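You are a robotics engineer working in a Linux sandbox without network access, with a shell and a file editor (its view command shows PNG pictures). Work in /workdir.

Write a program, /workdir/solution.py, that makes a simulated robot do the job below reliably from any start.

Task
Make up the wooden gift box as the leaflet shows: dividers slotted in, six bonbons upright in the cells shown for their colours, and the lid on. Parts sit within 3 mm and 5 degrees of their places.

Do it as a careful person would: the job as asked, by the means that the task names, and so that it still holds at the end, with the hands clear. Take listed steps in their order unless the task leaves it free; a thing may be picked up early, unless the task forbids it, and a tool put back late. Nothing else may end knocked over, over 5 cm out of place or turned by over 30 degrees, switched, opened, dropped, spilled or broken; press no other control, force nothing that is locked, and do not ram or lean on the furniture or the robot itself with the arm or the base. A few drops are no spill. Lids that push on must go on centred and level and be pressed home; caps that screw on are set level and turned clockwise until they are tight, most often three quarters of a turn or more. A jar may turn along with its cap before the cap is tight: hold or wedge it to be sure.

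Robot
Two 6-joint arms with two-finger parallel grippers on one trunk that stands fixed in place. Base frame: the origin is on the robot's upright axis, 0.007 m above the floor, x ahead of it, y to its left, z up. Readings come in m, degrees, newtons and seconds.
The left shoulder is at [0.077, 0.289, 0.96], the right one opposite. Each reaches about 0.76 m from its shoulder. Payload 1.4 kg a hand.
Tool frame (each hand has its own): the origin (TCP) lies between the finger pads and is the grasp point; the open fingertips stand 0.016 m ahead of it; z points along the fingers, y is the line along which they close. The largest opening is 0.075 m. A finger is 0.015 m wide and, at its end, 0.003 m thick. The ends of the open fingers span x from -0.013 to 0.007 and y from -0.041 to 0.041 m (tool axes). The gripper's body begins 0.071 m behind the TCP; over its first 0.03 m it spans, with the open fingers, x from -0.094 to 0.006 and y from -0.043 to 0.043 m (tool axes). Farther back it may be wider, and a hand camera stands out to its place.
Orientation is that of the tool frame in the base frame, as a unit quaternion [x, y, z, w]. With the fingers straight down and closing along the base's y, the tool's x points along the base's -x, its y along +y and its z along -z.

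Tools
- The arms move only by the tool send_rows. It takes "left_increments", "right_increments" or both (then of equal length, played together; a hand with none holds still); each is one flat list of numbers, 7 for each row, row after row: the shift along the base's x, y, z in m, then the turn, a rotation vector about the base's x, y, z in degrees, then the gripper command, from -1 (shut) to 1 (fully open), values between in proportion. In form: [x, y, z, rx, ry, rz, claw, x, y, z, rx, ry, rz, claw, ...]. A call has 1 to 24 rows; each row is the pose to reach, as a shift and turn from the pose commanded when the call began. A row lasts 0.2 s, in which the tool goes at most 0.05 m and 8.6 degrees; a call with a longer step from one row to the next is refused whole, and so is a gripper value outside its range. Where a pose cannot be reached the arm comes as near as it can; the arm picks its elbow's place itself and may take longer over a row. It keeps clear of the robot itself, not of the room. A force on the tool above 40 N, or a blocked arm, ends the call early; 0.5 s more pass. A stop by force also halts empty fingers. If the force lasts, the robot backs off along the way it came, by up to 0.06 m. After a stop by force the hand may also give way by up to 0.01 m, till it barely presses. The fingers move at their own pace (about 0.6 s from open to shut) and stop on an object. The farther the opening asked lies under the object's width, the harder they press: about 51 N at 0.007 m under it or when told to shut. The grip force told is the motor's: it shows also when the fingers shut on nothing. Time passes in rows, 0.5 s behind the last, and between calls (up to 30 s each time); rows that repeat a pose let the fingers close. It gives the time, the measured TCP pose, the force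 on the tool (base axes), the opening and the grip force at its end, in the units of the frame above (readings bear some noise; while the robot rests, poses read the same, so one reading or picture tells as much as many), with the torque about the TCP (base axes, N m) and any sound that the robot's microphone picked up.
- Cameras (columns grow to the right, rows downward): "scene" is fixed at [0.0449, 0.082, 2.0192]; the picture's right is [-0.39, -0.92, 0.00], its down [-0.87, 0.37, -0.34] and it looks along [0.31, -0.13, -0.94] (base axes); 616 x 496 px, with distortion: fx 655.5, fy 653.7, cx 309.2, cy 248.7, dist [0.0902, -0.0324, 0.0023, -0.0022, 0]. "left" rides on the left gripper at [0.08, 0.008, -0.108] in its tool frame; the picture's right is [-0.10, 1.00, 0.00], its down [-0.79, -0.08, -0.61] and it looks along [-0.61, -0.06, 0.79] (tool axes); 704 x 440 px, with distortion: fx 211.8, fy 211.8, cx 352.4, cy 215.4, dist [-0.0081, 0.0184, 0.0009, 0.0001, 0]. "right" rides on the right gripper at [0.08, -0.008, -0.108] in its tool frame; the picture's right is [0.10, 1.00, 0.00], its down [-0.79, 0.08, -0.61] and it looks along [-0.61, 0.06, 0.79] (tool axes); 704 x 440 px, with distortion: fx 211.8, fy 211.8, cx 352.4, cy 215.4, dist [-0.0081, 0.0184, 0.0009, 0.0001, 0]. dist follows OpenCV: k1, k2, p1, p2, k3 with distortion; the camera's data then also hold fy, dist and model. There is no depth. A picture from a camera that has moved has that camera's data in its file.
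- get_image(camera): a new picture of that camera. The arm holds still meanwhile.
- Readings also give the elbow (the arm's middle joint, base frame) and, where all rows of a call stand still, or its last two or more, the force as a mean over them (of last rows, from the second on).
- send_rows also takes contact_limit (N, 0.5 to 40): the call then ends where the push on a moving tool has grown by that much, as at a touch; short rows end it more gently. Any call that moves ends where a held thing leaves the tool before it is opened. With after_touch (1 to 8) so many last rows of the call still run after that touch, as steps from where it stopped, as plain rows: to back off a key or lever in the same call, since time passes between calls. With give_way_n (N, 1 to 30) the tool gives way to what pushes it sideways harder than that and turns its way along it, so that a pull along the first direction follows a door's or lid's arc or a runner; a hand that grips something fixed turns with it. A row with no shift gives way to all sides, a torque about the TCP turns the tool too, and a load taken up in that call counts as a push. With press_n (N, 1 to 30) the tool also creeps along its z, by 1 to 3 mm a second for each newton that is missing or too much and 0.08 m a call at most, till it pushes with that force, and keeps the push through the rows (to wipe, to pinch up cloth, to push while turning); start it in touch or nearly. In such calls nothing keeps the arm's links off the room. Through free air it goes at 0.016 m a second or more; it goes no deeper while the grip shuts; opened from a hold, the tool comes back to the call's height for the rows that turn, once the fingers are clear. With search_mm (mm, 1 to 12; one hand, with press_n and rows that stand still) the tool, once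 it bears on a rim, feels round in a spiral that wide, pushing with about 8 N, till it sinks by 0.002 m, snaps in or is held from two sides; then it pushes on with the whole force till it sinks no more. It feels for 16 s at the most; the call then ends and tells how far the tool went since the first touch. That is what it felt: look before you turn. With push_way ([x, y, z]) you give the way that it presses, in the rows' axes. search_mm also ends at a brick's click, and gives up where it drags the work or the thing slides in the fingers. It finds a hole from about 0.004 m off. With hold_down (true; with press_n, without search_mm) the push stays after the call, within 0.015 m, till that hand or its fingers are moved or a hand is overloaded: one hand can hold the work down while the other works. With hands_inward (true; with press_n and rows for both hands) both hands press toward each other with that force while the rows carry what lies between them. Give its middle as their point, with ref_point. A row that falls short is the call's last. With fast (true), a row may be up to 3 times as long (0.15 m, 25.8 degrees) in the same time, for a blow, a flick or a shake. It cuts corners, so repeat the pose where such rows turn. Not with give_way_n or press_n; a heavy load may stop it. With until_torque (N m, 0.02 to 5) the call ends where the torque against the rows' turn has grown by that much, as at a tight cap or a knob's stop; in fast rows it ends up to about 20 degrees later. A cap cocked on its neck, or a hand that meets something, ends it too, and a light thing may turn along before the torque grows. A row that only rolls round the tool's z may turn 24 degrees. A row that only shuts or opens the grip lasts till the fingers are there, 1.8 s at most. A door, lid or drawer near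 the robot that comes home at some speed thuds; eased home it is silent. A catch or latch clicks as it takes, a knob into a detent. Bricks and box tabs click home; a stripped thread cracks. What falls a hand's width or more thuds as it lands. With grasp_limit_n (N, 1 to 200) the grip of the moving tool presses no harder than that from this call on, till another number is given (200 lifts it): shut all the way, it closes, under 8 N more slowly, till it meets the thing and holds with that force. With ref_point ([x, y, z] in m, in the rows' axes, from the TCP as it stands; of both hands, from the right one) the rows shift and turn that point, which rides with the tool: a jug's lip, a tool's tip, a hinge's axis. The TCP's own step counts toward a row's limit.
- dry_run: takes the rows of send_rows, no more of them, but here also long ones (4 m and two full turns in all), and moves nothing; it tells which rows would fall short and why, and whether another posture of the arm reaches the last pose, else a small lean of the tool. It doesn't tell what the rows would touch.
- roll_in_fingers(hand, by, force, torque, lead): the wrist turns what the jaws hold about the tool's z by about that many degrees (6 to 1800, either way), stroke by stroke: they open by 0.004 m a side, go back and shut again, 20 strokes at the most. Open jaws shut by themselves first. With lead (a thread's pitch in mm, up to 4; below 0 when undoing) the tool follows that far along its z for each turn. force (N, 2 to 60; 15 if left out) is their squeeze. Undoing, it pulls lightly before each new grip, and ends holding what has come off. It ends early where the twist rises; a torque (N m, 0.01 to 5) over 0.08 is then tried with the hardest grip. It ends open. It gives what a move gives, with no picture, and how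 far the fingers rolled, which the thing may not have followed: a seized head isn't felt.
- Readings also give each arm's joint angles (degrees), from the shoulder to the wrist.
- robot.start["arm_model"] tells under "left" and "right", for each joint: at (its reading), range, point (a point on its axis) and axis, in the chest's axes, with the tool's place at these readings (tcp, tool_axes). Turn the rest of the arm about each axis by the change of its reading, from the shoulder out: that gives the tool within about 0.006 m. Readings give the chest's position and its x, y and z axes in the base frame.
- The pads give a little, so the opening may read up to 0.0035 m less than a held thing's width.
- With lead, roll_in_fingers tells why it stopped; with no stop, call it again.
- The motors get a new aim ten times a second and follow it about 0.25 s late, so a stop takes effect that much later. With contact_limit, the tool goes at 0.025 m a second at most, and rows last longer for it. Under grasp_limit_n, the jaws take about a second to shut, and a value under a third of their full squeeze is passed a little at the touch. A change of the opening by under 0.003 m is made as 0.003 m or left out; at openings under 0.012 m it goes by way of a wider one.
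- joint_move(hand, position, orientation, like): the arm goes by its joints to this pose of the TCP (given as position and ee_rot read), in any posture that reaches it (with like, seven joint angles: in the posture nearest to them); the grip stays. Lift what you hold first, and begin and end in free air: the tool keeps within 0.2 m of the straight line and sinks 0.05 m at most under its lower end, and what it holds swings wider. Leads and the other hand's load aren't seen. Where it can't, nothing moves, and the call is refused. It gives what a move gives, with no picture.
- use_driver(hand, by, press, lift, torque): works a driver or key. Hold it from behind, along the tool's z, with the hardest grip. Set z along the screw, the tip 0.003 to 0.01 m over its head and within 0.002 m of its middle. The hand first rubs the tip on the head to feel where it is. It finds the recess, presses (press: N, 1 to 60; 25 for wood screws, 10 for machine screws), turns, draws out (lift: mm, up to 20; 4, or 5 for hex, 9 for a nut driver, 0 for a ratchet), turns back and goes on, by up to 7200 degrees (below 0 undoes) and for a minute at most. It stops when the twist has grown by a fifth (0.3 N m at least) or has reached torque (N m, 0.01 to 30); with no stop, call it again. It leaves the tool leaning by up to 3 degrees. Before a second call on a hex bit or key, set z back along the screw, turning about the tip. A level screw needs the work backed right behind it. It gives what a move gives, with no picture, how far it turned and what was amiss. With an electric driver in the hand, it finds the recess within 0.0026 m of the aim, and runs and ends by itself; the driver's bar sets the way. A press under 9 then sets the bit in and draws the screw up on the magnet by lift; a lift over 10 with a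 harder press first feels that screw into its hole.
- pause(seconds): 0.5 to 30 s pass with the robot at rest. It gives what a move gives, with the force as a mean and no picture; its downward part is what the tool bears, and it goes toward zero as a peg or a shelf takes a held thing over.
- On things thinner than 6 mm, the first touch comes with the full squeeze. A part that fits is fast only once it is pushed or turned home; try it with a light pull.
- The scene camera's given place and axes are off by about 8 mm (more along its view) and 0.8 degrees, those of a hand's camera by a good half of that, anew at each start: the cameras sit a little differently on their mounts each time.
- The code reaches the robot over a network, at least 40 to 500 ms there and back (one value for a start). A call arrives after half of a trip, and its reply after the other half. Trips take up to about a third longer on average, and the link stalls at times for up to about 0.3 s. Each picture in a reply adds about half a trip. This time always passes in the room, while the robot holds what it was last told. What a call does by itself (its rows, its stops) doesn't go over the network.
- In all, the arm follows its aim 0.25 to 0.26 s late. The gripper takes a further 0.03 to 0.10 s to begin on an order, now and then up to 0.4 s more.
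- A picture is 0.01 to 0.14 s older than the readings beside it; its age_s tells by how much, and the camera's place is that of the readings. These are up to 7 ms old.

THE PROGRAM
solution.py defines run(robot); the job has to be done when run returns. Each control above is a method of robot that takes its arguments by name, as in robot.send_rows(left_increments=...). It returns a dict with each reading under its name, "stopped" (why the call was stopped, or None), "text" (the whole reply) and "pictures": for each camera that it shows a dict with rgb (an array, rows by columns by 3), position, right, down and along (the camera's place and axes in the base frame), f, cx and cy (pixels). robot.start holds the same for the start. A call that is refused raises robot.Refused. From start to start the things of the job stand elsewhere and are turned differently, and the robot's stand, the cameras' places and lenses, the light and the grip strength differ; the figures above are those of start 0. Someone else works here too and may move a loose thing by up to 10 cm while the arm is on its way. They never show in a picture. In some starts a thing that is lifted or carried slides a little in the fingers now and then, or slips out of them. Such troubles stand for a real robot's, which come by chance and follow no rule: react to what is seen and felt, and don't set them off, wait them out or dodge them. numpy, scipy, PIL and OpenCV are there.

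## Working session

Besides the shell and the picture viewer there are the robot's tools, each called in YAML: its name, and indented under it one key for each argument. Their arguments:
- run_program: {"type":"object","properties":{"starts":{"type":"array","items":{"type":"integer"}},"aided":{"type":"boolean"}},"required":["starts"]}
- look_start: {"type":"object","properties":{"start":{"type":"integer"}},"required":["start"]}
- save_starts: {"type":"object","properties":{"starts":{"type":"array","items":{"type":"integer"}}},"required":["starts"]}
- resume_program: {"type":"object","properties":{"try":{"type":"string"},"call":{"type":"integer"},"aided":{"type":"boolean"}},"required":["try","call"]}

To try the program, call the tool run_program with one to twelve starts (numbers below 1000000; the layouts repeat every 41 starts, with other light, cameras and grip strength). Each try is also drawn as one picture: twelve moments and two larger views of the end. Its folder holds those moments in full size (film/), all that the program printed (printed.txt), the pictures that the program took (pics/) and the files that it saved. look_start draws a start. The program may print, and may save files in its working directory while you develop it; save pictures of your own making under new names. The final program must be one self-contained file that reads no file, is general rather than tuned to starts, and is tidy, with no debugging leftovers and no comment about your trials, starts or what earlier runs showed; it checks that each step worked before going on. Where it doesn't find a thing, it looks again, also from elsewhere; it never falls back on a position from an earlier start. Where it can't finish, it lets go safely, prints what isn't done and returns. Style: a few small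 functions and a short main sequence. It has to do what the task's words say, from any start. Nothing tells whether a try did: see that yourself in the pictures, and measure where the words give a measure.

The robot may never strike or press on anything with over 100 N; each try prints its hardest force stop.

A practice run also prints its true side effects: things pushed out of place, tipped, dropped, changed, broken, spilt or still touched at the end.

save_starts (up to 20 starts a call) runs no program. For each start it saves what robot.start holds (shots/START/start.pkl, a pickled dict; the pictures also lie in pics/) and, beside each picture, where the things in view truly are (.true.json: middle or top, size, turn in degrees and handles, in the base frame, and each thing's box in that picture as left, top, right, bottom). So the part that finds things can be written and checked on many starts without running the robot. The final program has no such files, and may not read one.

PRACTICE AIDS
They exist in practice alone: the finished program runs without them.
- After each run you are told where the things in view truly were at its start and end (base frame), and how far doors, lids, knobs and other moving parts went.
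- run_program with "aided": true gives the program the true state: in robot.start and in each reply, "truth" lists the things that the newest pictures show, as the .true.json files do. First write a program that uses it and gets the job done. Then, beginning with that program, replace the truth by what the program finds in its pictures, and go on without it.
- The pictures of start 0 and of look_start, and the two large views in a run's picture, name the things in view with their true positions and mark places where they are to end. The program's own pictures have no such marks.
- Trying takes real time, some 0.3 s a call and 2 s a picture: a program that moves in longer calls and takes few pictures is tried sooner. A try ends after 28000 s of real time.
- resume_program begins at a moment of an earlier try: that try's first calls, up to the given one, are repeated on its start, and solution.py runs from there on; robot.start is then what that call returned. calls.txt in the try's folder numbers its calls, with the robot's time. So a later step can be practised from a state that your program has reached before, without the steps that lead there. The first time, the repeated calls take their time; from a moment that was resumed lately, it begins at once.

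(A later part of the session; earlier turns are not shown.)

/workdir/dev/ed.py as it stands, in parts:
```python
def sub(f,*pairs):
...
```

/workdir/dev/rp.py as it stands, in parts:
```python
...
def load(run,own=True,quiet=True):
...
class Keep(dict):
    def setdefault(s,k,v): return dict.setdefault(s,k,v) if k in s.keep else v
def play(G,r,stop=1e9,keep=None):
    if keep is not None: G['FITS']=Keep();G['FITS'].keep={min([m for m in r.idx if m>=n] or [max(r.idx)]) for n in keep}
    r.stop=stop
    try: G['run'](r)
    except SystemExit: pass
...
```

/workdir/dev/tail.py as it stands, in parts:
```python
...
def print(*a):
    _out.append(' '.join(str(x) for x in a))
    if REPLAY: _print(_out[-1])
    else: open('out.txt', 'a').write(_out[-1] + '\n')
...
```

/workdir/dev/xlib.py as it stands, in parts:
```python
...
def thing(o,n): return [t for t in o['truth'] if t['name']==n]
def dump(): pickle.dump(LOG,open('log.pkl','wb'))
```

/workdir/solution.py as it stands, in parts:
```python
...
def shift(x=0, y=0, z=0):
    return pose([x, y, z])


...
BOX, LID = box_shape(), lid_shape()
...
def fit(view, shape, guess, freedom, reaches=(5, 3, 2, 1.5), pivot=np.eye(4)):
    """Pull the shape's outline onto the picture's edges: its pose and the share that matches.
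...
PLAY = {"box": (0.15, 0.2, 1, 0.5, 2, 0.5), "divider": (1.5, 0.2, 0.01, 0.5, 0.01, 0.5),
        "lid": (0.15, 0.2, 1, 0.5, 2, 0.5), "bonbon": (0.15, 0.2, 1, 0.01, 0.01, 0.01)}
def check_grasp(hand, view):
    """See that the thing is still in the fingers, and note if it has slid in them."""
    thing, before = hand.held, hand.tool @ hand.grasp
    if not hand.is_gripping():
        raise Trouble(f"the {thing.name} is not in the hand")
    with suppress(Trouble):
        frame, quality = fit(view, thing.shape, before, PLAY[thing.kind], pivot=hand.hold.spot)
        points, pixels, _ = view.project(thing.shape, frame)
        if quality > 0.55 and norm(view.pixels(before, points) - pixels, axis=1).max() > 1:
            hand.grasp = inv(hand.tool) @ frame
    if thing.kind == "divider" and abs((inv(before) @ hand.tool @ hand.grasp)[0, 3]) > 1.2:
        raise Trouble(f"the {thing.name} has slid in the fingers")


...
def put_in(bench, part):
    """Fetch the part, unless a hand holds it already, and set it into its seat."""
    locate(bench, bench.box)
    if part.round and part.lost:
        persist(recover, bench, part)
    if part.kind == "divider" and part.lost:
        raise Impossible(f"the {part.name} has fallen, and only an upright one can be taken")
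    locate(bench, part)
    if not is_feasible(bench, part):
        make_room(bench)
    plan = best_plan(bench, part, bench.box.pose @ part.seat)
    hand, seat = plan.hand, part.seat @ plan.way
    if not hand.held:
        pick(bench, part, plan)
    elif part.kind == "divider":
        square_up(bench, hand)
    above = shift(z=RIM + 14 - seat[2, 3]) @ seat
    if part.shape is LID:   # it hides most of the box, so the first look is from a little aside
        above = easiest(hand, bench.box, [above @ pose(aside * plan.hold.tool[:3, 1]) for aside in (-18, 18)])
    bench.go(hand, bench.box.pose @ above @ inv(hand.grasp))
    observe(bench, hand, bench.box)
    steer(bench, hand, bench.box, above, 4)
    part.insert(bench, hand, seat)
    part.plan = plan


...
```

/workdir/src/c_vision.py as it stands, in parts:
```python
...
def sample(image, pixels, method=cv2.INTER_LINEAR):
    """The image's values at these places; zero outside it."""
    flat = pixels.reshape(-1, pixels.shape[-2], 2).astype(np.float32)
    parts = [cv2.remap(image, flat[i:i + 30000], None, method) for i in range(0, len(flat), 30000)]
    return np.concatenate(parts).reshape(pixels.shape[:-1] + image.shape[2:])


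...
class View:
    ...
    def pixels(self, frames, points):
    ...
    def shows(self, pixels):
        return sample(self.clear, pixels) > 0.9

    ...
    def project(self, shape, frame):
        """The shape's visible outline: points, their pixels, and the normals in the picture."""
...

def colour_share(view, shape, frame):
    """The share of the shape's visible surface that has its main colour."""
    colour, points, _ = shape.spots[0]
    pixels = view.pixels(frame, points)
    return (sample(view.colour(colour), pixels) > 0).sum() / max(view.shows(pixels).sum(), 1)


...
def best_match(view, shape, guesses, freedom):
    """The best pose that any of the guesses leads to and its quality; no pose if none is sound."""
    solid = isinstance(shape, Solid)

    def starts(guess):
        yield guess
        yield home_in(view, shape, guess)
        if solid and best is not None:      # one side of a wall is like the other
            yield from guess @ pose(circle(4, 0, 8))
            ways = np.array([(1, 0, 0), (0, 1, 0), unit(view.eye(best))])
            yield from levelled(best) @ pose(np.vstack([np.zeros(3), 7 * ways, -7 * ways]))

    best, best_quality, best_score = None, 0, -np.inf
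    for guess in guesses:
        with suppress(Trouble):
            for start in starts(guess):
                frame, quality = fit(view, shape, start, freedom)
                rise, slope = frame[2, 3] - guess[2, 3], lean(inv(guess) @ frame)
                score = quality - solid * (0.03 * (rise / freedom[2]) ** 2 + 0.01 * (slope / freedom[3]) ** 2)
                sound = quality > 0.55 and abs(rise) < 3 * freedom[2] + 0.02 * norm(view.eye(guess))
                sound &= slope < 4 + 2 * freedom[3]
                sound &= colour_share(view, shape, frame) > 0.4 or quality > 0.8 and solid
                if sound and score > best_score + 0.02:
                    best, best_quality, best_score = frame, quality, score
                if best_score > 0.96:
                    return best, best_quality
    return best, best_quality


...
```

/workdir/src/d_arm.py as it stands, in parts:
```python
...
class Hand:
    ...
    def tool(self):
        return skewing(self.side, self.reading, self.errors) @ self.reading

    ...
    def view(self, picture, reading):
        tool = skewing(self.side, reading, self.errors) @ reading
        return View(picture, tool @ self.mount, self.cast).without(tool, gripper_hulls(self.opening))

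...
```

```bash
cd /workdir && cat src/b_shapes.py | sed -n 1,140p; cat dev/tail.py | cut -c1-220 | head -120
```

```text
# ------------------------------------------------------------------------------------ shapes

# Tones are the logarithms of brightness, of red over green and of green over blue. A colour is
# given by its tones less those of the green table top, and by their tolerances.
GREEN_TOP = (4.5, -0.28, 0.15)
COLOURS = {
    "table": ((0.0, 0.0, 0.0), (0.8, 0.16, 0.15)),
    "wood": ((0.55, 0.40, 0.24), (1.0, 0.16, 0.34)),
    "slat": ((0.0, 0.68, 0.58), (0.9, 0.20, 0.60)),
    "ribbon": ((-0.1, 1.45, 0.25), (0.8, 0.50, 0.50)),
    "brown": ((-0.9, 0.80, 0.28), (0.9, 0.40, 0.52)),
    "cup": ((-0.65, 0.63, 0.2), (0.8, 0.33, 0.42)),
    "green": ((0.0, 0.02, 0.90), (0.9, 0.17, 0.52)),
    "orange": ((0.25, 0.73, 1.10), (0.85, 0.20, 0.55)),
    "pink": ((0.15, 0.78, -0.27), (0.9, 0.35, 0.22)),
    "purple": ((-0.6, 0.88, -1.13), (1.0, 0.58, 0.68)),
    "white": ((0.5, 0.30, -0.05), (0.75, 0.13, 0.12)),
}
RIM, FLOOR = 40.0, 5.0              # heights in the box
CELL_X, CELL_Y = 44.4, 22.45        # middle of a corner cell
LONG, SHORT, SLAT = 67.5, 42.9, 18.0    # half lengths and height of the dividers
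PLUG, LID_TOP = 6.5, 12.5           # heights on the lid
TIP = 16.0                          # from the tool's origin to the fingertips
RACK_TOP, DISH = 17.8, 3.0          # heights of the rack and of the dish's floor
RACK_SLOTS = [shift(x, 0, 12) @ turn(z=90) for x in (-40, 0, 40)]


def ring(x, y, z):
    corners = [(-x, -y, z), (x, -y, z), (x, y, z), (-x, y, z)]
    return [(corners[i - 1], corners[i]) for i in range(4)]


def cuboid(x, y, low, high):
    posts = [((a, b, low), (a, b, high)) for a in (-x, x) for b in (-y, y)]
    return ring(x, y, low) + ring(x, y, high) + posts


def along(edges, step=2.5, least=4):
    """Points spread over the edges, and the direction of the edge at each."""
    points, ways = [], []
    for start, end in np.array(edges, float):
        count = max(least, int(norm(end - start) / step))
        points.append(np.linspace(start, end, count + 2)[1:-1])
        ways.append(np.tile((end - start) / norm(end - start), (count, 1)))
    return np.vstack(points), np.vstack(ways)


def dots(edges):
    return along(edges, step=16, least=3)[0]


class Solid:
    """A thing made of blocks: its edges, and the spots that show (+) or lack (-) a colour.

    Its frame lies in the middle of its underside, x along its length and z up.
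    """

    def __init__(self, blocks, edges, spots, symmetry=180):
        self.blocks, self.edges = np.array(blocks, float), np.array(edges, float)
        self.spots, self.symmetry = spots, symmetry
        self.points, self.ways = along(edges)
        self.hulls = [grid(*block.T) for block in self.blocks]

    def hides(self, points, eye):
        """Which of the points lie behind this thing, as seen from the eye."""
        rays = (eye - points)[:, None] + 1e-9
        low = (self.blocks.min(1) + 0.1 - points[:, None]) / rays
        high = (self.blocks.max(1) - 0.1 - points[:, None]) / rays
        enters, leaves = np.minimum(low, high).max(2), np.maximum(low, high).min(2)
        return (np.maximum(enters, 0) < leaves).any(1)

    def outline(self, eye):
        shown = ~self.hides(self.points, eye)
        return self.points[shown], self.ways[shown]


def circle(radius, height, count):
    angles = np.linspace(0, 2 * np.pi, count, endpoint=False)
    return np.c_[radius * np.cos(angles), radius * np.sin(angles), [height] * count]


def silhouette(points, eye):
    """The corners of the outline that these points have, as seen from the eye."""
    rays = (points - eye) @ facing_axes(eye).T
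    return points[cv2.convexHull(np.float32(rays[:, :2] / rays[:, 2:]), returnPoints=False).ravel()]


class Dome:
    """A bonbon: a flattened ball in a brown paper cup, which only a brown one is not told from."""

    symmetry = 1

    def __init__(self, colour):
        girth = 13.97 if colour == "brown" else 14.12    # a dark one looks slimmer
        middle = 13.2 if colour == "brown" else 14.8
        profile = [(girth * np.cos(a), middle + 10.3 * np.sin(a)) for a in np.linspace(0, 1.5, 12)]
        profile += [(girth + 0.25, 8.1)] + [(13.4, -1.4)] * (colour == "brown")
        self.points = np.vstack([circle(radius, height, 48) for radius, height in profile])
        self.hulls = [np.vstack([self.points, circle(13.6, 0, 24)])]
        self.spots = [(colour, np.vstack([circle(11, 14, 12), circle(4, 14, 4)]), 1),
                      (colour, circle(22, 14, 12), -1)]
        self.ways_to_lie = [TippedDome(colour, tilt) for tilt in (0, 88, 111, 146, 180)]

    def outline(self, eye):
        corners = silhouette(self.points, eye)
        following = np.roll(corners, 1, 0)
        matt = (corners[:, 2] < 20) | (unit(eye)[2] > 0.75)     # seen from low down, its top gleams
        return (corners + following)[matt] / 2, unit(following - corners)[matt]


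class TippedDome:
    """A bonbon whose top has tipped over toward x by this angle."""

    symmetry = 360

    def __init__(self, colour, tilt):
        profile = [(14.3, -2.5), (13.8, -12)]
        profile += [(13.6 * np.cos(a), 0.9 + 10.4 * np.sin(a)) for a in np.linspace(0, 1.5, 10)]
        points = np.vstack([circle(radius, height, 36) for radius, height in profile])
        self.body = grounded(turn(y=tilt), points)
        self.colour, self.tilt, self.points = colour, tilt, moved(self.body, points)
        self.hulls, self.spots = [self.points], self.spots_from(UP)

    def spots_from(self, eye):
        across = np.vstack([circle(r, np.sqrt(13 ** 2 - r ** 2), 2 * r) for r in (2, 5, 8, 10)])
        face, around = (self.body[:3, 3] + spots @ facing_axes(eye) for spots in (across, circle(19, 0, 16)))
        height = moved(inv(self.body), face)[:, 2]
        dome, cup = face[height > -1.5], face[height < -3.5]
        paper = ("brown", cup, len(cup)) if self.colour == "brown" else ("cup", cup, len(cup) / 2)
        return [spot for spot in ((self.colour, dome, len(dome)), paper, (self.colour, around, -15)) if spot[2]]

    def outline(self, eye):
        corners = silhouette(self.points, eye)
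        points, ways = along(list(zip(corners, np.roll(corners, 1, 0))), least=1)
        rim = self.points[:0 if self.colour == "brown" else 36]
        outward = unit(rim - self.body[:3, 3])
        shown = dot(outward, unit(eye - rim))[:, 0] > 0.2
        return np.vstack([points, rim[shown]]), np.vstack([ways, np.cross(outward, self.body[:3, 2])[shown]])




# ---- development only
import pickle as _pk, traceback as _tb, time as _time
np.set_printoptions(precision=1, suppress=True, linewidth=200)
REPLAY = False; _print = print; _out = []
def print(*a):
    _out.append(' '.join(str(x) for x in a))
    if REPLAY: _print(_out[-1])
    else: open('out.txt', 'a').write(_out[-1] + '\n')
class _Rec:
    def __init__(s, r): s.r = r; s.start = r.start; s.Refused = r.Refused; s.log = []; s.n = 0; s.truth = {}; s.t = 0
    def _do(s, name, kw):
        o = getattr(s.r, name)(**kw); s.n += 1
        c = dict(o)
        if c.get('pictures'): c['pictures'] = {k: {a: b for a, b in p.items() if a != 'rgb'} for k, p in c['pictures'].items()}
        s.log.append((name, kw, c)); s.t = o.get('t', s.t)
        if name == 'get_image': s.truth = o.get('truth', [])
        else:
            s.last = o; t = o['text']
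            if o['stopped'] or 'reach' in t or 'sound' in t or 'heard' in t or 'thud' in t or 'click' in t: print('   #%d TEXT' % s.n, [l for l in t.split('\n') if not l.startswith(('left_', 'right_', 'chest', 't:'))])
        return o
    def send_rows(s, **kw): return s._do('send_rows', kw)
    def get_image(s, **kw): return s._do('get_image', kw)
    def pause(s, **kw): return s._do('pause', kw)
_run = run
def run(robot):
    global REC
    REC = _Rec(robot); t0 = _time.process_time()
    try: _run(REC)
    except Exception: print(_tb.format_exc())
    print('END calls', REC.n, 'pics', sum(l[0] == 'get_image' for l in REC.log), 't', REC.t, 'cpu %.0f' % (_time.process_time() - t0))
    _print('\n'.join(l[-160:] for l in _out if l[:1] != ' ')[-120:])
    if not REPLAY: _pk.dump((robot.start, REC.log), open('log.pkl', 'wb'))
def _tp(t): return pose(np.array(t['centre']) * 1e3) @ turn(z=t['yaw'])
def _true(name, near):
    c = [t for t in REC.truth if name in t['name'] and (name != 'box' or t['name'] == 'wooden gift box')]
    return min(c, key=lambda t: norm(_tp(t)[:3, 3] - near[:3, 3])) if c else None
def _wrap(name, before=None, after=None):
    if name not in globals(): return
    f = globals()[name]
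    def g(*a, **k):
        if before: before(*a, **k)
        r = f(*a, **k)
        if after: after(r, *a, **k)
        return r
    globals()[name] = g
_Q = {}
def _inbox(bench, thing, frame, seat=None):
    b, p = _true('box', bench.box.pose), _true(thing.name, frame)
    if not (b and p): return ''
    B = _tp(b) @ shift(z=-20); B = B @ turn(z=180 * round(heading(inv(B) @ bench.box.pose) / 180))
    h = 12.5 if thing.soft else 14 if thing.name == 'lid' else 9
    return 'T%s %s' % (moved(inv(B @ (_Q['seat'] if seat is None else seat)), [_tp(p)[:3, 3]])[0] - [0, 0, h], p['tilt'])
def _obs(r, bench, hand, goal, *a, **k):
    f = hand.tool @ hand.grasp
    q = lambda t: '%.2f' % max([x[1] for x in _Q.get(id(t.shape), [(0, 0)])])
    F = np.array(REC.last[hand.name + '_wrist_force']).round().astype(int)
    if hand.held and goal is bench.box:
        print('  #%d' % REC.n, offsets_of(inv(goal.pose @ _Q['seat']) @ f), _inbox(bench, hand.held, f), 'q', q(goal), q(hand.held), 'slid', offsets_of(inv(hand.hold.spot) @ hand.hold.tool @ hand.grasp @ hand.hold.spot)[
    else: print('  #%d' % REC.n, goal.name, offsets_of(inv(goal.pose @ _Q['facing']) @ f), 'q', q(goal), 'F', F, 'z %.1f' % (goal.pose[2, 3] - bench.table))
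def _pick(bench, thing, plan):
    _Q.update(facing=plan.facing, hold=plan.hold.tool, seat=thing.seat @ plan.way)
    print(' PICK #%d' % REC.n, thing.name, plan.hand.name, 'at', thing.pose[:3, 3], 'tilt %.0f yaw %.0f' % (np.degrees(np.arcsin(plan.hold.tool[0, 2])), heading(thing.pose @ plan.facing @ plan.hold.tool)), 'to yaw %.0f' 
def _fit(r, view, shape, *a, **k):
    if _Q.get('view') is not view.picture:
        for key in [key for key in _Q if isinstance(key, int)]: del _Q[key]
    _Q['view'] = view.picture; _Q.setdefault(id(shape), []).append(r)
    if REPLAY and (not KEEP or view.picture['n'] in KEEP): FITS.setdefault(view.picture['n'], [view]).append((shape, *r))
FITS = {}; KEEP = set()
_wrap('observe', after=_obs); _wrap('pick', before=_pick); _wrap('fit', after=_fit)
_wrap('carry', before=lambda b, t, p: print(' CARRY', t.name, offsets_of(t.pose)[[0, 1, 5]].astype(int), offsets_of(p)[[0, 1, 5]].astype(int)))
_wrap('survey', after=lambda r, b, *a: print(' SURVEY #%d table %.1f' % (REC.n, b.table), [h.errors for h in b.hands], 'missing', [p.name for p in b.parts if p.lost]))
def _bp(plan, bench, thing, seat): _Q.update(seat=thing.seat @ plan.way)
_wrap('best_plan', after=_bp); _wrap('back_off', before=lambda *a: print(' BACK #%d' % REC.n))
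def _seat(r, b, p):
    S = p.seat @ p.plan.way; f, q = max(_Q.get(id(p.shape), [(p.pose, 0)]), key=lambda x: x[1])
    print(' SEAT #%d' % REC.n, p.name, '%.1f' % r, offsets_of(inv(b.box.pose @ S) @ f)[:2 if p.round else 6], _inbox(b, p, p.pose, S), '%.2f' % q)
_wrap('misfit', after=_seat)
def _seek(r, b, p, near, *a):
    t = _true(p.name, near)
    print(' SEEK #%d' % REC.n, p.name[:2], near[:2, 3].astype(int), r and (r.name[:2], offsets_of(r.pose)[[0, 1, 5]].astype(int).tolist(), 'boxed' * bool(r.home)), _Q.get('mt'), t and ('T', [round(c * 1e3) for c in t['ce
_wrap('seek', after=_seek); _wrap('match_tipped', after=lambda r, v, *a: (_fit((r[2], r[0]), v, r[1]), _Q.update(mt='%.2f t%d' % (r[0], r[1].tilt))))
_wrap('square_up', after=lambda r, b, h: print(' SQUARED #%d' % REC.n, offsets_of(h.hold.tool @ h.grasp)))
```

```bash
cd /workdir && sed -n 140,208p src/b_shapes.py; cat > dev/t162.py <<'E'
import sys; sys.path.insert(0,'/workdir/dev')
from rp import *
G,r=load('068_start325');ns=[483,485,487,489,497,505,513,521,523,525]
obs={}
o=G['best_match']
def bm(view,shape,guesses,freedom):
    n=view.picture['n']
    if n in ns and shape is G['BOX']: obs.setdefault(n,(view.picture,view.camera,view.cast,view.clear,list(guesses)))
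    return o(view,shape,guesses,freedom)
G['best_match']=bm
play(G,r,530,ns)
pickle.dump(obs,open('/workdir/tmp/o325.pkl','wb'))
for n in ns:
    v,*F=G['FITS'][n];F=[f for f in F if f[0] is G['BOX']]
    s,T,q=max(F,key=lambda f:f[2])
    print(n,len(F),'%.2f'%q,'share %.2f'%G['colour_share'](v,s,T),v.shows(v.pixels(T,s.spots[0][1])).sum(),G['offsets_of'](np.linalg.inv(obs[n][4][0])@T).round(1),len(v.project(s,T)[0]))
E
timeout 500 python3 dev/t162.py
```

```text
def box_shape():
    walls = [[(-72, s * 43.4, 0), (72, s * 50.4, RIM)] for s in (-1, 1)]
    walls += [[(s * 64.8, -50.4, 0), (s * 72, 50.4, RIM)] for s in (-1, 1)]
    grooves = [((s * 64.8, y, RIM), (s * 72, y, RIM)) for s in (-1, 1) for y in (-3.7, 3.7)]
    spots = [("wood", dots(ring(68.4, 46.9, RIM)), 1),
             ("wood", dots(ring(78, 56, RIM) + ring(78, 56, 0)), -1),
             ("ribbon", grid([-8, 8], [-35, -20, 20, 35], [RIM]), -0.5)]
    return Solid(walls + [[(-72, -50.4, 0), (72, 50.4, FLOOR)]],
                 cuboid(72, 50.4, 0.5, RIM) + ring(64.8, 43.4, RIM) + grooves, spots)


def lid_shape():
    blocks = [[(-72, -50.4, PLUG), (72, 50.4, LID_TOP)], [(-23.6, -6.6, LID_TOP), (23.6, 6.6, 28)]]
    ribbon = [((x, -50.4, LID_TOP), (x, 50.4, LID_TOP)) for x in (-17.9, 17.9)]
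    spots = [("wood", grid([-66, -48, -30, 30, 48, 66], [-45, -22, 22, 45], [LID_TOP]), 1),
             ("ribbon", grid([-9, 9], [-45, -30, 30, 45], [LID_TOP]), 1),
             ("wood", dots(ring(80, 58, LID_TOP)), -1)]
    return Solid(blocks, cuboid(72, 50.4, PLUG, LID_TOP) + cuboid(23.6, 6.6, LID_TOP, 28) + ribbon,
                 spots)


def divider_shape(half):
    spots = [("slat", dots([((-half, 0, z), (half, 0, z)) for z in (12, 17)]), 1),
             ("slat", dots(ring(half + 10, 12, 12)), -1)]
    return Solid([[(-half, -1.5, 0), (half, 1.5, SLAT)]], cuboid(half, 1.5, 0, SLAT), spots)


def rack_shape(dividers):
    """The rack with these (shape, pose) dividers. Once it is touched they may lean in their slots."""
    blocks, edges = [[(-55, -25, 0), (55, 25, RACK_TOP)]], cuboid(55, 25, 0.3, RACK_TOP)
    edges += [moved(slot, [(-25, side, 5.8), (25, side, 5.8)])
              for slot in RACK_SLOTS[:3 - len(dividers)] for side in (-1.9, 1.9)]
    spots = [("table", dots(ring(66, 36, 9)), 0.4), ("table", dots(ring(50, 20, RACK_TOP)), -0.7)]
    for shape, slot in dividers:
        blocks.append(moved(slot, shape.blocks[0]))
        edges += [moved(slot, edge) for edge in shape.edges[:4 if len(dividers) < 3 else None]]
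    if dividers:
        spots[:0] = [("slat", np.vstack([moved(slot, shape.spots[i][1]) for shape, slot in dividers]), weight)
                     for i, weight in enumerate((1, -0.5))]
    return Solid(blocks, edges, spots, symmetry=360)


def finger_corners(opening, side):
    """The corners of a finger's outline in the tool frame: down its back, up its outer side."""
    corners = np.array([(-33.7, 0.9, -16.1), (-6.7, 0, TIP), (6, 0, TIP), (6, 2.7, TIP),
                        (6.2, 7.4, -11.3), (6.1, 15.7, -31.1)])
    return (corners + [0, opening / 2, 0]) * [1, side, 1]


def finger_edges(opening):
    chains = [finger_corners(opening, side)[::side] for side in (-1, 1)]
    return [edge for chain in chains for edge in zip(chain, chain[1:])]


def gripper_hulls(opening):
    """What the gripper hides from its camera, as convex pieces in the tool frame."""
    hulls = [grid([-94, 6], [-52, 52], [-71, -88]), grid([-60, 6], [-60, 60], [-59, -71])]
    for side in (-1, 1):
        corners = finger_corners(max(opening, 0), side)
        root = np.array([(-68, 0, -60), (6, 0, -60), (6, 26, -48), (6, 27, -66)]) + [0, opening / 2, 0]
        hulls += [corners[:5], np.vstack([corners[[0, 2, 4, 5]], root * [1, side, 1]])]
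    return hulls


BOX, LID = box_shape(), lid_shape()
FINGER_PROFILE = along(finger_edges(0), step=1)[0] * [1, 0, 1]


483 17 0.94 share 0.77 13 [-0.  -2.8  1.3 -0.2  0.2 -0.7] 124
485 17 0.89 share 0.80 5 [ 0.3  0.9 -0.7  0.   0.   0.1] 98
487 14 0.91 share 0.80 5 [-0.4 -0.7  0.3 -0.   0.   0. ] 79
489 10 0.68 share 0.40 5 [ 0.4  0.2  0.6 -0.2  0.1 -0.1] 61
497 10 0.50 share 1.00 5 [  1.    3.2 -10.    0.1   0.   -0.5] 88
505 10 0.77 share 0.00 0 [ 6.4 -7.  -5.1 -0.5  0.  -0.8] 89
513 10 0.78 share 0.00 0 [ 4.4 -2.5 -1.   0.9  0.8 -0.4] 75
521 17 0.92 share 0.00 0 [ 2.5 -1.1  2.  -0.   0.3 -0.7] 68
523 17 0.90 share 0.60 5 [ 1.9  1.4  0.  -0.1  0.2  0.2] 66
525 1 0.97 share 1.00 5 [-2.  -1.1  0.5  0.   0.2 -0. ] 79
```

```bash
cd /workdir/dev && cat ed.py | head -30; PYTHONPATH=. python3 - <<'E'
from ed import sub
sub('c','''def colour_share(view, shape, frame):
    """The share of the shape's visible surface that has its main colour."""
    colour, points, _ = shape.spots[0]
    pixels = view.pixels(frame, points)
    return (sample(view.colour(colour), pixels) > 0).sum() / max(view.shows(pixels).sum(), 1)
''','''def colour_share(view, shape, frame, credit):
    """The share of the shape's visible spots that have its main colour, with so many taken on trust."""
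    colour, points, _ = shape.spots[0]
    pixels = view.pixels(frame, points)
    return ((sample(view.colour(colour), pixels) > 0).sum() + credit) / max(view.shows(pixels).sum() + credit, 1)
''','colour_share(view, shape, frame) > 0.4','colour_share(view, shape, frame, 2 * solid) > 0.4')
E
cat > t163.py <<'E'
import pickle,glob,numpy as np
np.set_printoptions(precision=1,suppress=True)
G={};exec(''.join(open(f).read() for f in sorted(glob.glob('/workdir/src/*.py'))),G)
obs=pickle.load(open('/workdir/tmp/o325.pkl','rb'))
for n,(p,cam,cast,clear,gs) in obs.items():
    v=G['View'](p,cam,cast);v.clear=clear
    f,q=G['best_match'](v,G['BOX'],gs,G['RESTING'])
    print(n,'%.2f'%q,None if f is None else G['offsets_of'](np.linalg.inv(gs[0])@f))
E
python3 t163.py
```

```text
def sub(f,*pairs):
    p='/workdir/'+(f if '/' in f else 'src/'+[x for x in __import__('os').listdir('/workdir/src') if x.startswith(f+'_')][0]);s=open(p).read()
    for a,b in zip(pairs[::2],pairs[1::2]):
        if isinstance(a,tuple):
            i=s.index(a[0]);j=s.index(a[1],i+1) if a[1] else len(s);s=s[:i]+b+s[j:]
        else:
            assert a in s,a
            s=s.replace(a,b)
    open(p,'w').write(s)
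483 0.94 [-0.  -2.8  1.3 -0.2  0.2 -0.7]
485 0.89 [ 0.3  0.9 -0.7  0.   0.   0.1]
487 0.90 [-0.5 -0.7  0.3 -0.   0.   0. ]
489 0.68 [ 0.3  0.2  0.5 -0.1  0.2 -0.1]
497 0.00 None
505 0.91 [ 3.3 -1.5  2.  -0.   0.4 -0.6]
513 0.95 [ 3.9 -1.4  1.7  0.1  0.3 -0.8]
521 0.92 [ 2.5 -1.1  1.9 -0.   0.3 -0.7]
523 0.90 [ 1.9  1.4  0.  -0.1  0.2  0.2]
525 0.97 [-2.  -1.1  0.5  0.   0.2 -0. ]
```

```bash
cd /workdir/dev && cat > t164.py <<'E'
import sys; sys.path.insert(0,'/workdir/dev')
from rp import *
G,r=load('068_start333')
o=G['check_grasp']
def cg(hand,view):
    if hand.held.kind=='lid':
        before=hand.tool@hand.grasp;out=[]
        for d in (0,3,6,9):
            f,q=G['fit'](view,hand.held.shape,G['shift'](z=-d)@before,G['PLAY']['lid'],pivot=hand.hold.spot)
            out.append('%.2f %s'%(q,G['offsets_of'](np.linalg.inv(before)@f)[[0,2,4]].round(1)))
        print(view.picture['n'],*out,sep=' | ')
    return o(hand,view)
G['check_grasp']=cg
play(G,r,510,[509])
E
timeout 500 python3 t164.py
```

```text
452 | 0.43 [ 0.  -3.5 -0.6] | 0.62 [-0.1 -7.5  1.7] | 0.60 [ 0.2 -7.7  1.4] | 0.85 [ 0.3 -8.6 -1.3]
454 | 0.33 [-0.1  0.2  0. ] | 0.54 [-0.4 -7.4  1.9] | 0.49 [ 0.2 -7.7  1.5] | 0.76 [ 0.4 -8.6 -1.4]
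456 | 0.44 [ 0.9 -2.  -2.3] | 0.53 [-0.3 -7.3  1.7] | 0.51 [-0.2 -7.3  1.4] | 0.84 [ 0.1 -8.4 -1.3]
475 | 0.76 [-0.2  0.1  0.6] | 0.54 [ 0.3 -2.5 -2.2] | 0.53 [ 0.2 -3.  -1.7] | 0.54 [ 0.3 -3.1 -1.8]
477 | 0.70 [-0.5  0.3  0.3] | 0.77 [ 0.5 -0.4 -0.3] | 0.49 [ 0.5 -3.  -2.4] | 0.45 [ 0.7 -3.3 -2.4]
479 | 0.49 [-0.7 -2.9  3. ] | 0.84 [ 0.6 -4.3 -0.5] | 0.83 [ 0.5 -4.3 -0.5] | 0.59 [-0.3 -5.8 -2.1]
481 | 0.51 [-0.7 -2.9  3.1] | 0.86 [ 0.6 -4.3 -0.5] | 0.84 [ 0.5 -4.3 -0.5] | 0.59 [-0.4 -5.8 -2.1]
498 | 0.84 [-0.3  0.4  0.2] | 0.69 [ 0.   0.1 -0. ] | 0.54 [ 0.9 -2.7 -2.7] | 0.46 [ 0.9 -3.5 -2.3]
500 | 0.71 [-0.2  0.1  0.2] | 0.77 [ 0.4 -0.3 -0.3] | 0.46 [ 0.6 -3.1 -2.4] | 0.44 [ 0.7 -3.3 -2.4]
502 | 0.83 [ 0.3 -0.3 -0.3] | 0.84 [ 0.3 -0.3 -0.2] | 0.49 [ 0.1 -2.6 -2.2] | 0.52 [ 0.4 -5.6 -2.4]
```

```bash
cd /workdir/dev && PYTHONPATH=. python3 - <<'E'
from ed import sub
sub('g','''        frame, quality = fit(view, thing.shape, before, PLAY[thing.kind], pivot=hand.hold.spot)
''','''        guesses = [shift(z=-slide) @ before for slide in (range(0, 11, 2) if thing.shape is LID else [0])]
        frame, quality = max((fit(view, thing.shape, guess, PLAY[thing.kind], pivot=hand.hold.spot)
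                              for guess in guesses), key=itemgetter(1))
''','for aside in (-18, 18)','for aside in (-40, 40)','so the first look is from a little aside','so the first look is from aside')
E
cd /workdir && cat src/*.py > solution.py && python3 -c "import solution" && awk 'length>115' solution.py | wc -l
```

```text
0
```

```bash
cd /workdir && cat dev/x8.py; cat dev/mk.sh; ls dev/x*.py
```

```text
_cl, _seen = check_lid, []
def check_lid(bench, lid, view, seat):
    r = _cl(bench, lid, view, seat); _seen.append(r)
    return 5 if len(_seen) < 3 and r is not None else r
_il = insert_lid
def insert_lid(bench, hand, seat):
    if len(_seen) != 1: return _il(bench, hand, seat)
    steer(bench, hand, bench.box, shift(3, 3, 11) @ seat @ turn(z=3), CLOSELY)
    hand.press(8); let_go(hand)
def fill(bench, parts): pass
cd /workdir; cat src/*.py $1 dev/tail.py > solution.py; python3 -c "import solution"
dev/x1.py
dev/x10.py
dev/x11.py
dev/x12.py
dev/x13.py
dev/x2.py
dev/x3.py
dev/x4.py
dev/x5.py
dev/x6.py
dev/x7.py
dev/x8.py
dev/x9.py
dev/x_clear.py
dev/xlib.py
```

```bash
cd /workdir && sh dev/mk.sh dev/x8.py
```

```text
(no output)
```

run_program:
  starts: [325,223,256,233,250,333]
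  aided: true

```text
start 325: the program ran to its end; ended at 226 s after 93 calls; force stops 0; side effects: none; picture: runs/069_start325/film.png
truly, at the start (base frame, m): wooden gift box middle [0.509, 0.053, 0.758], turned -160.0 degrees; long divider middle [0.349, 0.197, 0.759], turned 1.0 degrees; short divider middle [0.35, 0.157, 0.759], turned 1.0 degrees; short divider middle [0.351, 0.117, 0.759], turned 1.0 degrees; brown bonbon middle [0.322, -0.172, 0.754], turned 96.0 degrees; purple bonbon middle [0.379, -0.166, 0.754], turned 96.0 degrees; green bonbon middle [0.386, -0.223, 0.754], turned 96.0 degrees; orange bonbon middle [0.437, -0.159, 0.754], turned 96.0 degrees; pink bonbon middle [0.443, -0.217, 0.754], turned 96.0 degrees; white bonbon middle [0.501, -0.21, 0.754], turned 96.0 degrees; gift box lid middle [0.528, 0.221, 0.752], turned -102.0 degrees; slat rack middle [0.35, 0.157, 0.747], turned -89.0 degrees; yellow bonbon middle [0.328, -0.23, 0.754], turned 96.0 degrees; blue bonbon middle [0.494, -0.153, 0.754], turned 96.0 degrees; bonbon dish middle [0.411, -0.191, 0.742], turned -84.0 degrees
truly, at the end (base frame, m): wooden gift box middle [0.507, 0.043, 0.758], turned -158.0 degrees; long divider middle [0.349, 0.197, 0.759], turned 1.0 degrees; short divider middle [0.35, 0.157, 0.759], turned 1.0 degrees; short divider middle [0.351, 0.117, 0.759], turned 1.0 degrees; brown bonbon middle [0.322, -0.172, 0.754], turned 96.0 degrees; purple bonbon middle [0.379, -0.166, 0.754], turned 96.0 degrees; green bonbon middle [0.386, -0.223, 0.754], turned 96.0 degrees; orange bonbon middle [0.437, -0.159, 0.754], turned 96.0 degrees; pink bonbon middle [0.443, -0.217, 0.754], turned 96.0 degrees; white bonbon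 middle [0.501, -0.21, 0.754], turned 96.0 degrees; gift box lid middle [0.508, 0.043, 0.785], turned -158.0 degrees; slat rack middle [0.35, 0.157, 0.747], turned -89.0 degrees; blue bonbon middle [0.494, -0.153, 0.754], turned 96.0 degrees; gift box leaflet middle [0.759, -0.005, 0.87], turned -94.0 degrees; yellow bonbon middle [0.328, -0.23, 0.754], turned 96.0 degrees; bonbon dish middle [0.411, -0.191, 0.742], turned -84.0 degrees
   ^^^^^^^^^^^^^
TypeError: unsupported format string passed to NoneType.__format__

END calls 93 pics 29 t 225.5 cpu 80

start 223: the program ran to its end; ended at 346 s after 123 calls; force stops 0; side effects: none; picture: runs/069_start223/film.png
truly, at the start (base frame, m): wooden gift box middle [0.614, 0.002, 0.759], turned 139.0 degrees; long divider middle [0.415, 0.164, 0.76], turned -22.0 degrees; short divider middle [0.4, 0.127, 0.76], turned -22.0 degrees; short divider middle [0.385, 0.09, 0.76], turned -22.0 degrees; brown bonbon middle [0.44, -0.157, 0.756], turned 92.0 degrees; purple bonbon middle [0.498, -0.155, 0.756], turned 92.0 degrees; green bonbon middle [0.499, -0.213, 0.756], turned 92.0 degrees; orange bonbon middle [0.556, -0.153, 0.756], turned 92.0 degrees; pink bonbon middle [0.557, -0.211, 0.756], turned 92.0 degrees; white bonbon middle [0.615, -0.209, 0.756], turned 92.0 degrees; gift box lid middle [0.564, 0.214, 0.753], turned 71.0 degrees; slat rack middle [0.4, 0.127, 0.748], turned -112.0 degrees; yellow bonbon middle [0.441, -0.215, 0.756], turned 92.0 degrees; bonbon dish middle [0.527, -0.183, 0.743], turned -88.0 degrees; blue bonbon middle [0.614, -0.151, 0.756], turned 92.0 degrees
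truly, at the end (base frame, m): wooden gift box middle [0.459, -0.007, 0.759], turned -165.0 degrees; long divider middle [0.415, 0.164, 0.76], turned -22.0 degrees; short divider middle [0.4, 0.127, 0.76], turned -22.0 degrees; short divider middle [0.385, 0.09, 0.76], turned -22.0 degrees; brown bonbon middle [0.44, -0.157, 0.756], turned 92.0 degrees; purple bonbon middle [0.498, -0.155, 0.756], turned 92.0 degrees; green bonbon middle [0.499, -0.213, 0.756], turned 92.0 degrees; orange bonbon middle [0.556, -0.153, 0.756], turned 92.0 degrees; pink bonbon middle [0.557, -0.211, 0.756], turned 92.0 degrees; white bonbon middle [0.615, -0.209, 0.756], turned 92.0 degrees; gift box lid middle [0.459, -0.007, 0.787], turned 15.0 degrees; slat rack middle [0.4, 0.127, 0.748], turned -112.0 degrees; bonbon dish middle [0.527, -0.183, 0.743], turned -88.0 degrees; yellow bonbon middle [0.441, -0.215, 0.756], turned 92.0 degrees; blue bonbon middle [0.614, -0.151, 0.756], turned 92.0 degrees; gift box leaflet middle [0.82, 0.012, 0.872], turned -83.0 degrees
  ^^^^^^^^^^^^^
TypeError: unsupported format string passed to NoneType.__format__

END calls 123 pics 40 t 345.1 cpu 84

start 256: the program ran to its end; ended at 229 s after 98 calls; force stops 0; side effects: none; picture: runs/069_start256/film.png
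truly, at the start (base frame, m): wooden gift box middle [0.455, 0.096, 0.754], turned -180.0 degrees; long divider middle [0.475, 0.308, 0.755], turned 2.0 degrees; short divider middle [0.476, 0.268, 0.755], turned 2.0 degrees; short divider middle [0.478, 0.228, 0.755], turned 2.0 degrees; brown bonbon middle [0.382, -0.107, 0.75], turned 82.0 degrees; purple bonbon middle [0.439, -0.115, 0.75], turned 82.0 degrees; green bonbon middle [0.431, -0.173, 0.75], turned 82.0 degrees; orange bonbon middle [0.496, -0.123, 0.75], turned 82.0 degrees; pink bonbon middle [0.489, -0.181, 0.75], turned 82.0 degrees; white bonbon middle [0.546, -0.188, 0.75], turned 82.0 degrees; gift box lid middle [0.605, 0.229, 0.748], turned -97.0 degrees; yellow bonbon middle [0.374, -0.165, 0.75], turned 82.0 degrees; slat rack middle [0.476, 0.268, 0.743], turned -88.0 degrees; bonbon dish middle [0.464, -0.148, 0.738], turned -98.0 degrees
truly, at the end (base frame, m): wooden gift box middle [0.459, 0.093, 0.754], turned -179.0 degrees; long divider middle [0.475, 0.308, 0.755], turned 2.0 degrees; short divider middle [0.476, 0.268, 0.755], turned 2.0 degrees; short divider middle [0.478, 0.228, 0.755], turned 2.0 degrees; brown bonbon middle [0.382, -0.107, 0.75], turned 82.0 degrees; purple bonbon middle [0.439, -0.115, 0.75], turned 82.0 degrees; green bonbon middle [0.431, -0.173, 0.75], turned 82.0 degrees; orange bonbon middle [0.496, -0.123, 0.75], turned 82.0 degrees; pink bonbon middle [0.489, -0.181, 0.75], turned 82.0 degrees; white bonbon middle [0.546, -0.188, 0.75], turned 82.0 degrees; gift box lid middle [0.46, 0.092, 0.782], turned -179.0 degrees; slat rack middle [0.476, 0.268, 0.743], turned -88.0 degrees; blue bonbon middle [0.554, -0.131, 0.75], turned 82.0 degrees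; bonbon dish middle [0.464, -0.148, 0.738], turned -98.0 degrees; yellow bonbon middle [0.374, -0.165, 0.75], turned 82.0 degrees; gift box leaflet middle [0.764, 0.079, 0.866], turned -99.0 degrees
   ^^^^^^^^^^^^^
TypeError: unsupported format string passed to NoneType.__format__

END calls 98 pics 31 t 229.4 cpu 73

start 233: the program ran to its end; ended at 237 s after 96 calls; force stops 0; side effects: none; picture: runs/069_start233/film.png
truly, at the start (base frame, m): wooden gift box middle [0.432, 0.064, 0.758], turned 104.0 degrees; long divider middle [0.527, 0.332, 0.759], turned 28.0 degrees; short divider middle [0.546, 0.297, 0.759], turned 28.0 degrees; short divider middle [0.565, 0.261, 0.759], turned 28.0 degrees; brown bonbon middle [0.438, -0.137, 0.754], turned 105.0 degrees; purple bonbon middle [0.494, -0.121, 0.754], turned 105.0 degrees; green bonbon middle [0.509, -0.178, 0.754], turned 105.0 degrees; orange bonbon middle [0.55, -0.106, 0.754], turned 105.0 degrees; pink bonbon middle [0.565, -0.162, 0.754], turned 105.0 degrees; white bonbon middle [0.621, -0.147, 0.754], turned 105.0 degrees; gift box lid middle [0.59, 0.078, 0.752], turned 88.0 degrees; slat rack middle [0.546, 0.297, 0.747], turned -62.0 degrees; yellow bonbon middle [0.453, -0.193, 0.754], turned 105.0 degrees; bonbon dish middle [0.529, -0.142, 0.742], turned -75.0 degrees; blue bonbon middle [0.606, -0.091, 0.754], turned 105.0 degrees
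truly, at the end (base frame, m): wooden gift box middle [0.43, 0.066, 0.758], turned 104.0 degrees; long divider middle [0.527, 0.332, 0.759], turned 28.0 degrees; short divider middle [0.546, 0.297, 0.759], turned 28.0 degrees; short divider middle [0.565, 0.261, 0.759], turned 28.0 degrees; brown bonbon middle [0.438, -0.137, 0.754], turned 105.0 degrees; purple bonbon middle [0.494, -0.121, 0.754], turned 105.0 degrees; green bonbon middle [0.509, -0.178, 0.754], turned 105.0 degrees; orange bonbon middle [0.55, -0.106, 0.754], turned 105.0 degrees; pink bonbon middle [0.565, -0.162, 0.754], turned 105.0 degrees; white bonbon middle [0.621, -0.147, 0.754], turned 105.0 degrees; gift box lid middle [0.429, 0.065, 0.786], turned 104.0 degrees; blue bonbon middle [0.606, -0.091, 0.754], turned 105.0 degrees; bonbon dish middle [0.529, -0.142, 0.742], turned -75.0 degrees; slat rack middle [0.546, 0.297, 0.747], turned -62.0 degrees; yellow bonbon middle [0.453, -0.193, 0.754], turned 105.0 degrees; gift box leaflet middle [0.86, 0.165, 0.871], turned -64.0 degrees
   ^^^^^^^^^^^^^
TypeError: unsupported format string passed to NoneType.__format__

END calls 96 pics 30 t 236.3 cpu 68

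start 250: the program ran to its end; ended at 298 s after 117 calls; force stops 0; side effects: none; picture: runs/069_start250/film.png
truly, at the start (base frame, m): wooden gift box middle [0.562, -0.027, 0.753], turned 174.0 degrees; long divider middle [0.451, 0.264, 0.754], turned 6.0 degrees; short divider middle [0.455, 0.224, 0.754], turned 6.0 degrees; short divider middle [0.459, 0.184, 0.754], turned 6.0 degrees; brown bonbon middle [0.35, -0.123, 0.75], turned 86.0 degrees; purple bonbon middle [0.407, -0.127, 0.75], turned 86.0 degrees; green bonbon middle [0.403, -0.185, 0.75], turned 86.0 degrees; orange bonbon middle [0.465, -0.131, 0.75], turned 86.0 degrees; pink bonbon middle [0.461, -0.189, 0.75], turned 86.0 degrees; white bonbon middle [0.519, -0.193, 0.75], turned 86.0 degrees; gift box lid middle [0.61, 0.178, 0.748], turned -120.0 degrees; yellow bonbon middle [0.345, -0.181, 0.75], turned 86.0 degrees; bonbon dish middle [0.434, -0.158, 0.737], turned -94.0 degrees; blue bonbon middle [0.523, -0.136, 0.75], turned 86.0 degrees; slat rack middle [0.455, 0.224, 0.742], turned -84.0 degrees
truly, at the end (base frame, m): wooden gift box middle [0.467, 0.0, 0.753], turned -165.0 degrees; long divider middle [0.451, 0.264, 0.754], turned 6.0 degrees; short divider middle [0.455, 0.224, 0.754], turned 6.0 degrees; short divider middle [0.459, 0.184, 0.754], turned 6.0 degrees; brown bonbon middle [0.35, -0.123, 0.75], turned 86.0 degrees; purple bonbon middle [0.407, -0.127, 0.75], turned 86.0 degrees; green bonbon middle [0.403, -0.185, 0.75], turned 86.0 degrees; orange bonbon middle [0.465, -0.131, 0.75], turned 86.0 degrees; pink bonbon middle [0.461, -0.189, 0.75], turned 86.0 degrees; white bonbon middle [0.519, -0.193, 0.75], turned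 86.0 degrees; gift box lid middle [0.467, 0.001, 0.781], turned -165.0 degrees; blue bonbon middle [0.523, -0.136, 0.75], turned 86.0 degrees; bonbon dish middle [0.434, -0.158, 0.737], turned -94.0 degrees; yellow bonbon middle [0.345, -0.181, 0.75], turned 86.0 degrees; slat rack middle [0.455, 0.224, 0.742], turned -84.0 degrees; gift box leaflet middle [0.836, 0.017, 0.866], turned -104.0 degrees
  ^^^^^^^^^^^^^
TypeError: unsupported format string passed to NoneType.__format__

END calls 117 pics 36 t 297.5 cpu 95

start 333: the program ran to its end; ended at 223 s after 91 calls; force stops 0; side effects: none; picture: runs/069_start333/film.png
truly, at the start (base frame, m): wooden gift box middle [0.311, 0.053, 0.764], turned -44.0 degrees; long divider middle [0.338, 0.277, 0.765], turned -18.0 degrees; short divider middle [0.326, 0.239, 0.765], turned -18.0 degrees; short divider middle [0.313, 0.201, 0.765], turned -18.0 degrees; brown bonbon middle [0.31, -0.164, 0.76], turned 97.0 degrees; purple bonbon middle [0.368, -0.157, 0.76], turned 97.0 degrees; green bonbon middle [0.375, -0.214, 0.76], turned 97.0 degrees; orange bonbon middle [0.425, -0.149, 0.76], turned 97.0 degrees; pink bonbon middle [0.432, -0.207, 0.76], turned 97.0 degrees; white bonbon middle [0.49, -0.199, 0.76], turned 97.0 degrees; gift box lid middle [0.493, 0.142, 0.758], turned 110.0 degrees; slat rack middle [0.326, 0.239, 0.753], turned -108.0 degrees; yellow bonbon middle [0.317, -0.221, 0.76], turned 97.0 degrees; blue bonbon middle [0.483, -0.142, 0.76], turned 97.0 degrees; bonbon dish middle [0.4, -0.182, 0.748], turned -83.0 degrees; gift box leaflet middle [0.73, 0.018, 0.876], turned -93.0 degrees
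truly, at the end (base frame, m): wooden gift box middle [0.304, 0.049, 0.764], turned -45.0 degrees; long divider middle [0.338, 0.277, 0.765], turned -18.0 degrees; short divider middle [0.326, 0.239, 0.765], turned -18.0 degrees; short divider middle [0.313, 0.201, 0.765], turned -18.0 degrees; brown bonbon middle [0.31, -0.164, 0.76], turned 97.0 degrees; purple bonbon middle [0.368, -0.157, 0.76], turned 97.0 degrees; green bonbon middle [0.375, -0.214, 0.76], turned 97.0 degrees; orange bonbon middle [0.425, -0.149, 0.76], turned 97.0 degrees; pink bonbon middle [0.432, -0.207, 0.76], turned 97.0 degrees; white bonbon middle [0.49, -0.199, 0.76], turned 97.0 degrees; gift box lid middle [0.304, 0.048, 0.792], turned 135.0 degrees; slat rack middle [0.326, 0.239, 0.753], turned -108.0 degrees; bonbon dish middle [0.4, -0.182, 0.748], turned -83.0 degrees; yellow bonbon middle [0.317, -0.221, 0.76], turned 97.0 degrees; blue bonbon middle [0.483, -0.142, 0.76], turned 97.0 degrees; gift box leaflet middle [0.73, 0.018, 0.876], turned -93.0 degrees
   ^^^^^^^^^^^^^
TypeError: unsupported format string passed to NoneType.__format__

END calls 91 pics 29 t 222.7 cpu 68
```

```bash
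cd /workdir && dev/r 069 | fold -w 220; for f in runs/069*/out.txt; do echo $f; grep -E ' w(1[23]|4[5-8])\.[0-9]$' $f | head -4 | cut -c1-130; done
```

```text
069_start223 CARRY box [617 -13 137] [ 460 -20 -165]; li71 5.0/1.4; li98 5.0/2.8 TILT3; .TypeError: unsupported format string passed to NoneType.__fo
069_start233 li49 5.0/1.4; li71 5.0/2.3 TILT3; .TypeError: unsupported format string passed to NoneType.__fo
069_start250 CARRY box [562 -24 -5] [460 0 14]; li64 5.0/0.0; li88 5.0/6.4 TILT4; .TypeError: unsupported format string passed to NoneType.__fo
069_start256 li47 5.0/1.0; li71 5.0/4.5 TILT3; .TypeError: unsupported format string passed to NoneType.__fo
069_start325 li47 5.0/1.0; li68 5.0/3.6 TILT3; .TypeError: unsupported format string passed to NoneType.__fo
069_start333 li46 5.0/1.0; li67 5.0/3.1 TILT4; .TypeError: unsupported format string passed to NoneType.__fo
runs/069_start223/out.txt
  #53 [36.6 -1.6 21.8  0.2  0.2  0.5] T[36.8 -2.2 22.5] 0 q 0.93 0.83 slid [ 0.3  0.7 -0.1] F0 w47.1
  #55 [39.9 -1.  20.3 -0.2 -0.1  0.1] T[40.2 -1.1 20.5] 0 q 0.95 0.85 slid [ 0.3  0.7 -0.1] F-1 w47.1
  #58 [ 6.   2.9 18.8  5.5 -3.9  0.2] T[ 5.6  1.5 19.5] 6 q 0.90 0.90 slid [ 0.3  0.7 -0.1] F1 w46.9
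  #60 [ 2.5  4.6 20.2  5.3 -3.8  0.4] T[ 1.8  2.6 20.5] 7 q 0.96 0.88 slid [ 0.3  0.7 -0.1] F1 w46.9
runs/069_start233/out.txt
  #34 [-41.1  -1.2  16.7  -0.8   0.6  -0.9] T[-41.5  -1.   17.5] 1 q 0.93 0.80 slid [0.5 0.3 0.3] F-1 w47.2
  #36 [-38.7   0.3  22.3  -0.6   0.2  -0.5] T[-39.3  -0.5  23.5] 0 q 0.97 0.82 slid [0.5 0.3 0.3] F1 w47.2
  #39 [ 1.6  1.4 19.6  5.4 -3.6 -0.4] T[ 1.  -0.2 19.5] 7 q 0.93 0.80 slid [0.5 0.3 0.3] F1 w47.2
  #41 [ 3.1  2.9 20.   5.5 -3.6 -0.3] T[ 2.2  0.5 20.5] 7 q 0.94 0.81 slid [0.5 0.3 0.3] F1 w47.2
runs/069_start250/out.txt
  #51 [38.3 -5.6 18.9 -0.3 -0.7  0.4] T[38.  -5.  19.5] 1 q 0.92 0.81 slid [-0.5  0.4  0. ] F-2 w47.3
  #53 [39.8 -0.2 21.9 -0.2  0.3  0.3] T[39.3 -0.2 23.5] 0 q 0.88 0.80 slid [-0.5  0.4  0. ] F0 w47.3
  #56 [ 3.7  2.8 19.6  5.7 -4.2  0.2] T[ 2.4  1.4 19.5] 7 q 0.83 0.78 slid [-0.5  0.4  0. ] F0 w47.3
  #77 [ -7.  -42.6  13.2  -0.5   0.2  -0.1] T[ -7.3 -42.6  13.5] 1 q 0.99 0.86 slid [ 0.3  0.6 -0. ] F-1 w13.3
runs/069_start256/out.txt
  #34 [41.1 -2.4 17.5 -0.8 -0.1  0.8] T[41.  -3.  17.5] 1 q 0.94 0.80 slid [ 0.3  0.1 -0.2] F-2 w47.1
  #36 [40.2 -0.2 22.2 -0.5  0.2  0.3] T[40.  -1.  22.5] 0 q 0.94 0.82 slid [ 0.3  0.1 -0.2] F0 w47.1
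  #39 [ 3.   3.  20.2  5.2 -4.1  0.2] T[ 2.   1.  20.5] 7 q 0.82 0.81 slid [ 0.3  0.1 -0.2] F1 w47.1
  #58 [-6.9 37.3 16.4  0.3  1.1  0.7] T[-7.  38.  16.5] 1 q 0.99 0.82 slid [ 0.9  1.5 -0.3] F-1 w13.2
runs/069_start325/out.txt
  #34 [-1.  42.  16.9  0.2 -0.2  0.8] T[-3.  41.5 17.5] 0 q 0.99 0.83 slid [ 0.5 -0.4  0. ] F-1 w13.0
  #36 [-0.3 39.1 22.6  0.2  0.2  0.2] T[-1.8 39.  22.5] 0 q 0.94 0.80 slid [ 0.5 -0.4  0. ] F-1 w13.0
  #39 [ 3.1  2.7 19.5  5.9 -3.2 -0.5] T[ 1.6  1.5 19.5] 7 q 0.90 0.84 slid [ 0.5 -0.4  0. ] F1 w13.0
  #57 [ 1.5 44.5 15.7 -0.1  0.3 -0.4] T[ 2.  44.2 16.5] 1 q 0.94 0.83 slid [-0.5  0.3 -0.5] F0 w13.0
runs/069_start333/out.txt
  #34 [-1.3 39.7 15.3 -0.1 -0.4 -0.8] T[-0.7 39.6 15.5] 0 q 0.96 0.84 slid [-1.1 -2.8 -1.1] F-2 w13.0
  #36 [-0.5 39.3 21.3 -0.3  0.1 -0.4] T[-0.7 39.6 21.5] 0 q 0.94 0.84 slid [-1.1 -2.8 -1.1] F0 w13.0
  #39 [ 2.2  3.2 18.3  5.7 -3.5  0. ] T[ 1.4  1.4 18.5] 7 q 0.96 0.84 slid [-1.1 -2.8 -1.1] F0 w13.0
  #56 [ 0.6 43.3 17.5  0.2  0.2  0.3] T[-0.7 43.1 17.5] 0 q 0.93 0.83 slid [-0.8 -0.3  0.1] F-2 w13.0
```

```bash
cd /workdir && cat src/*.py > solution.py && python3 -c "import solution" && awk 'length>115' solution.py | wc -l && md5sum solution.py && cp solution.py tmp/sol_070.py
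```

```text
0
2fe5ce39bb61c410c635f5993d34dc5a  solution.py
```

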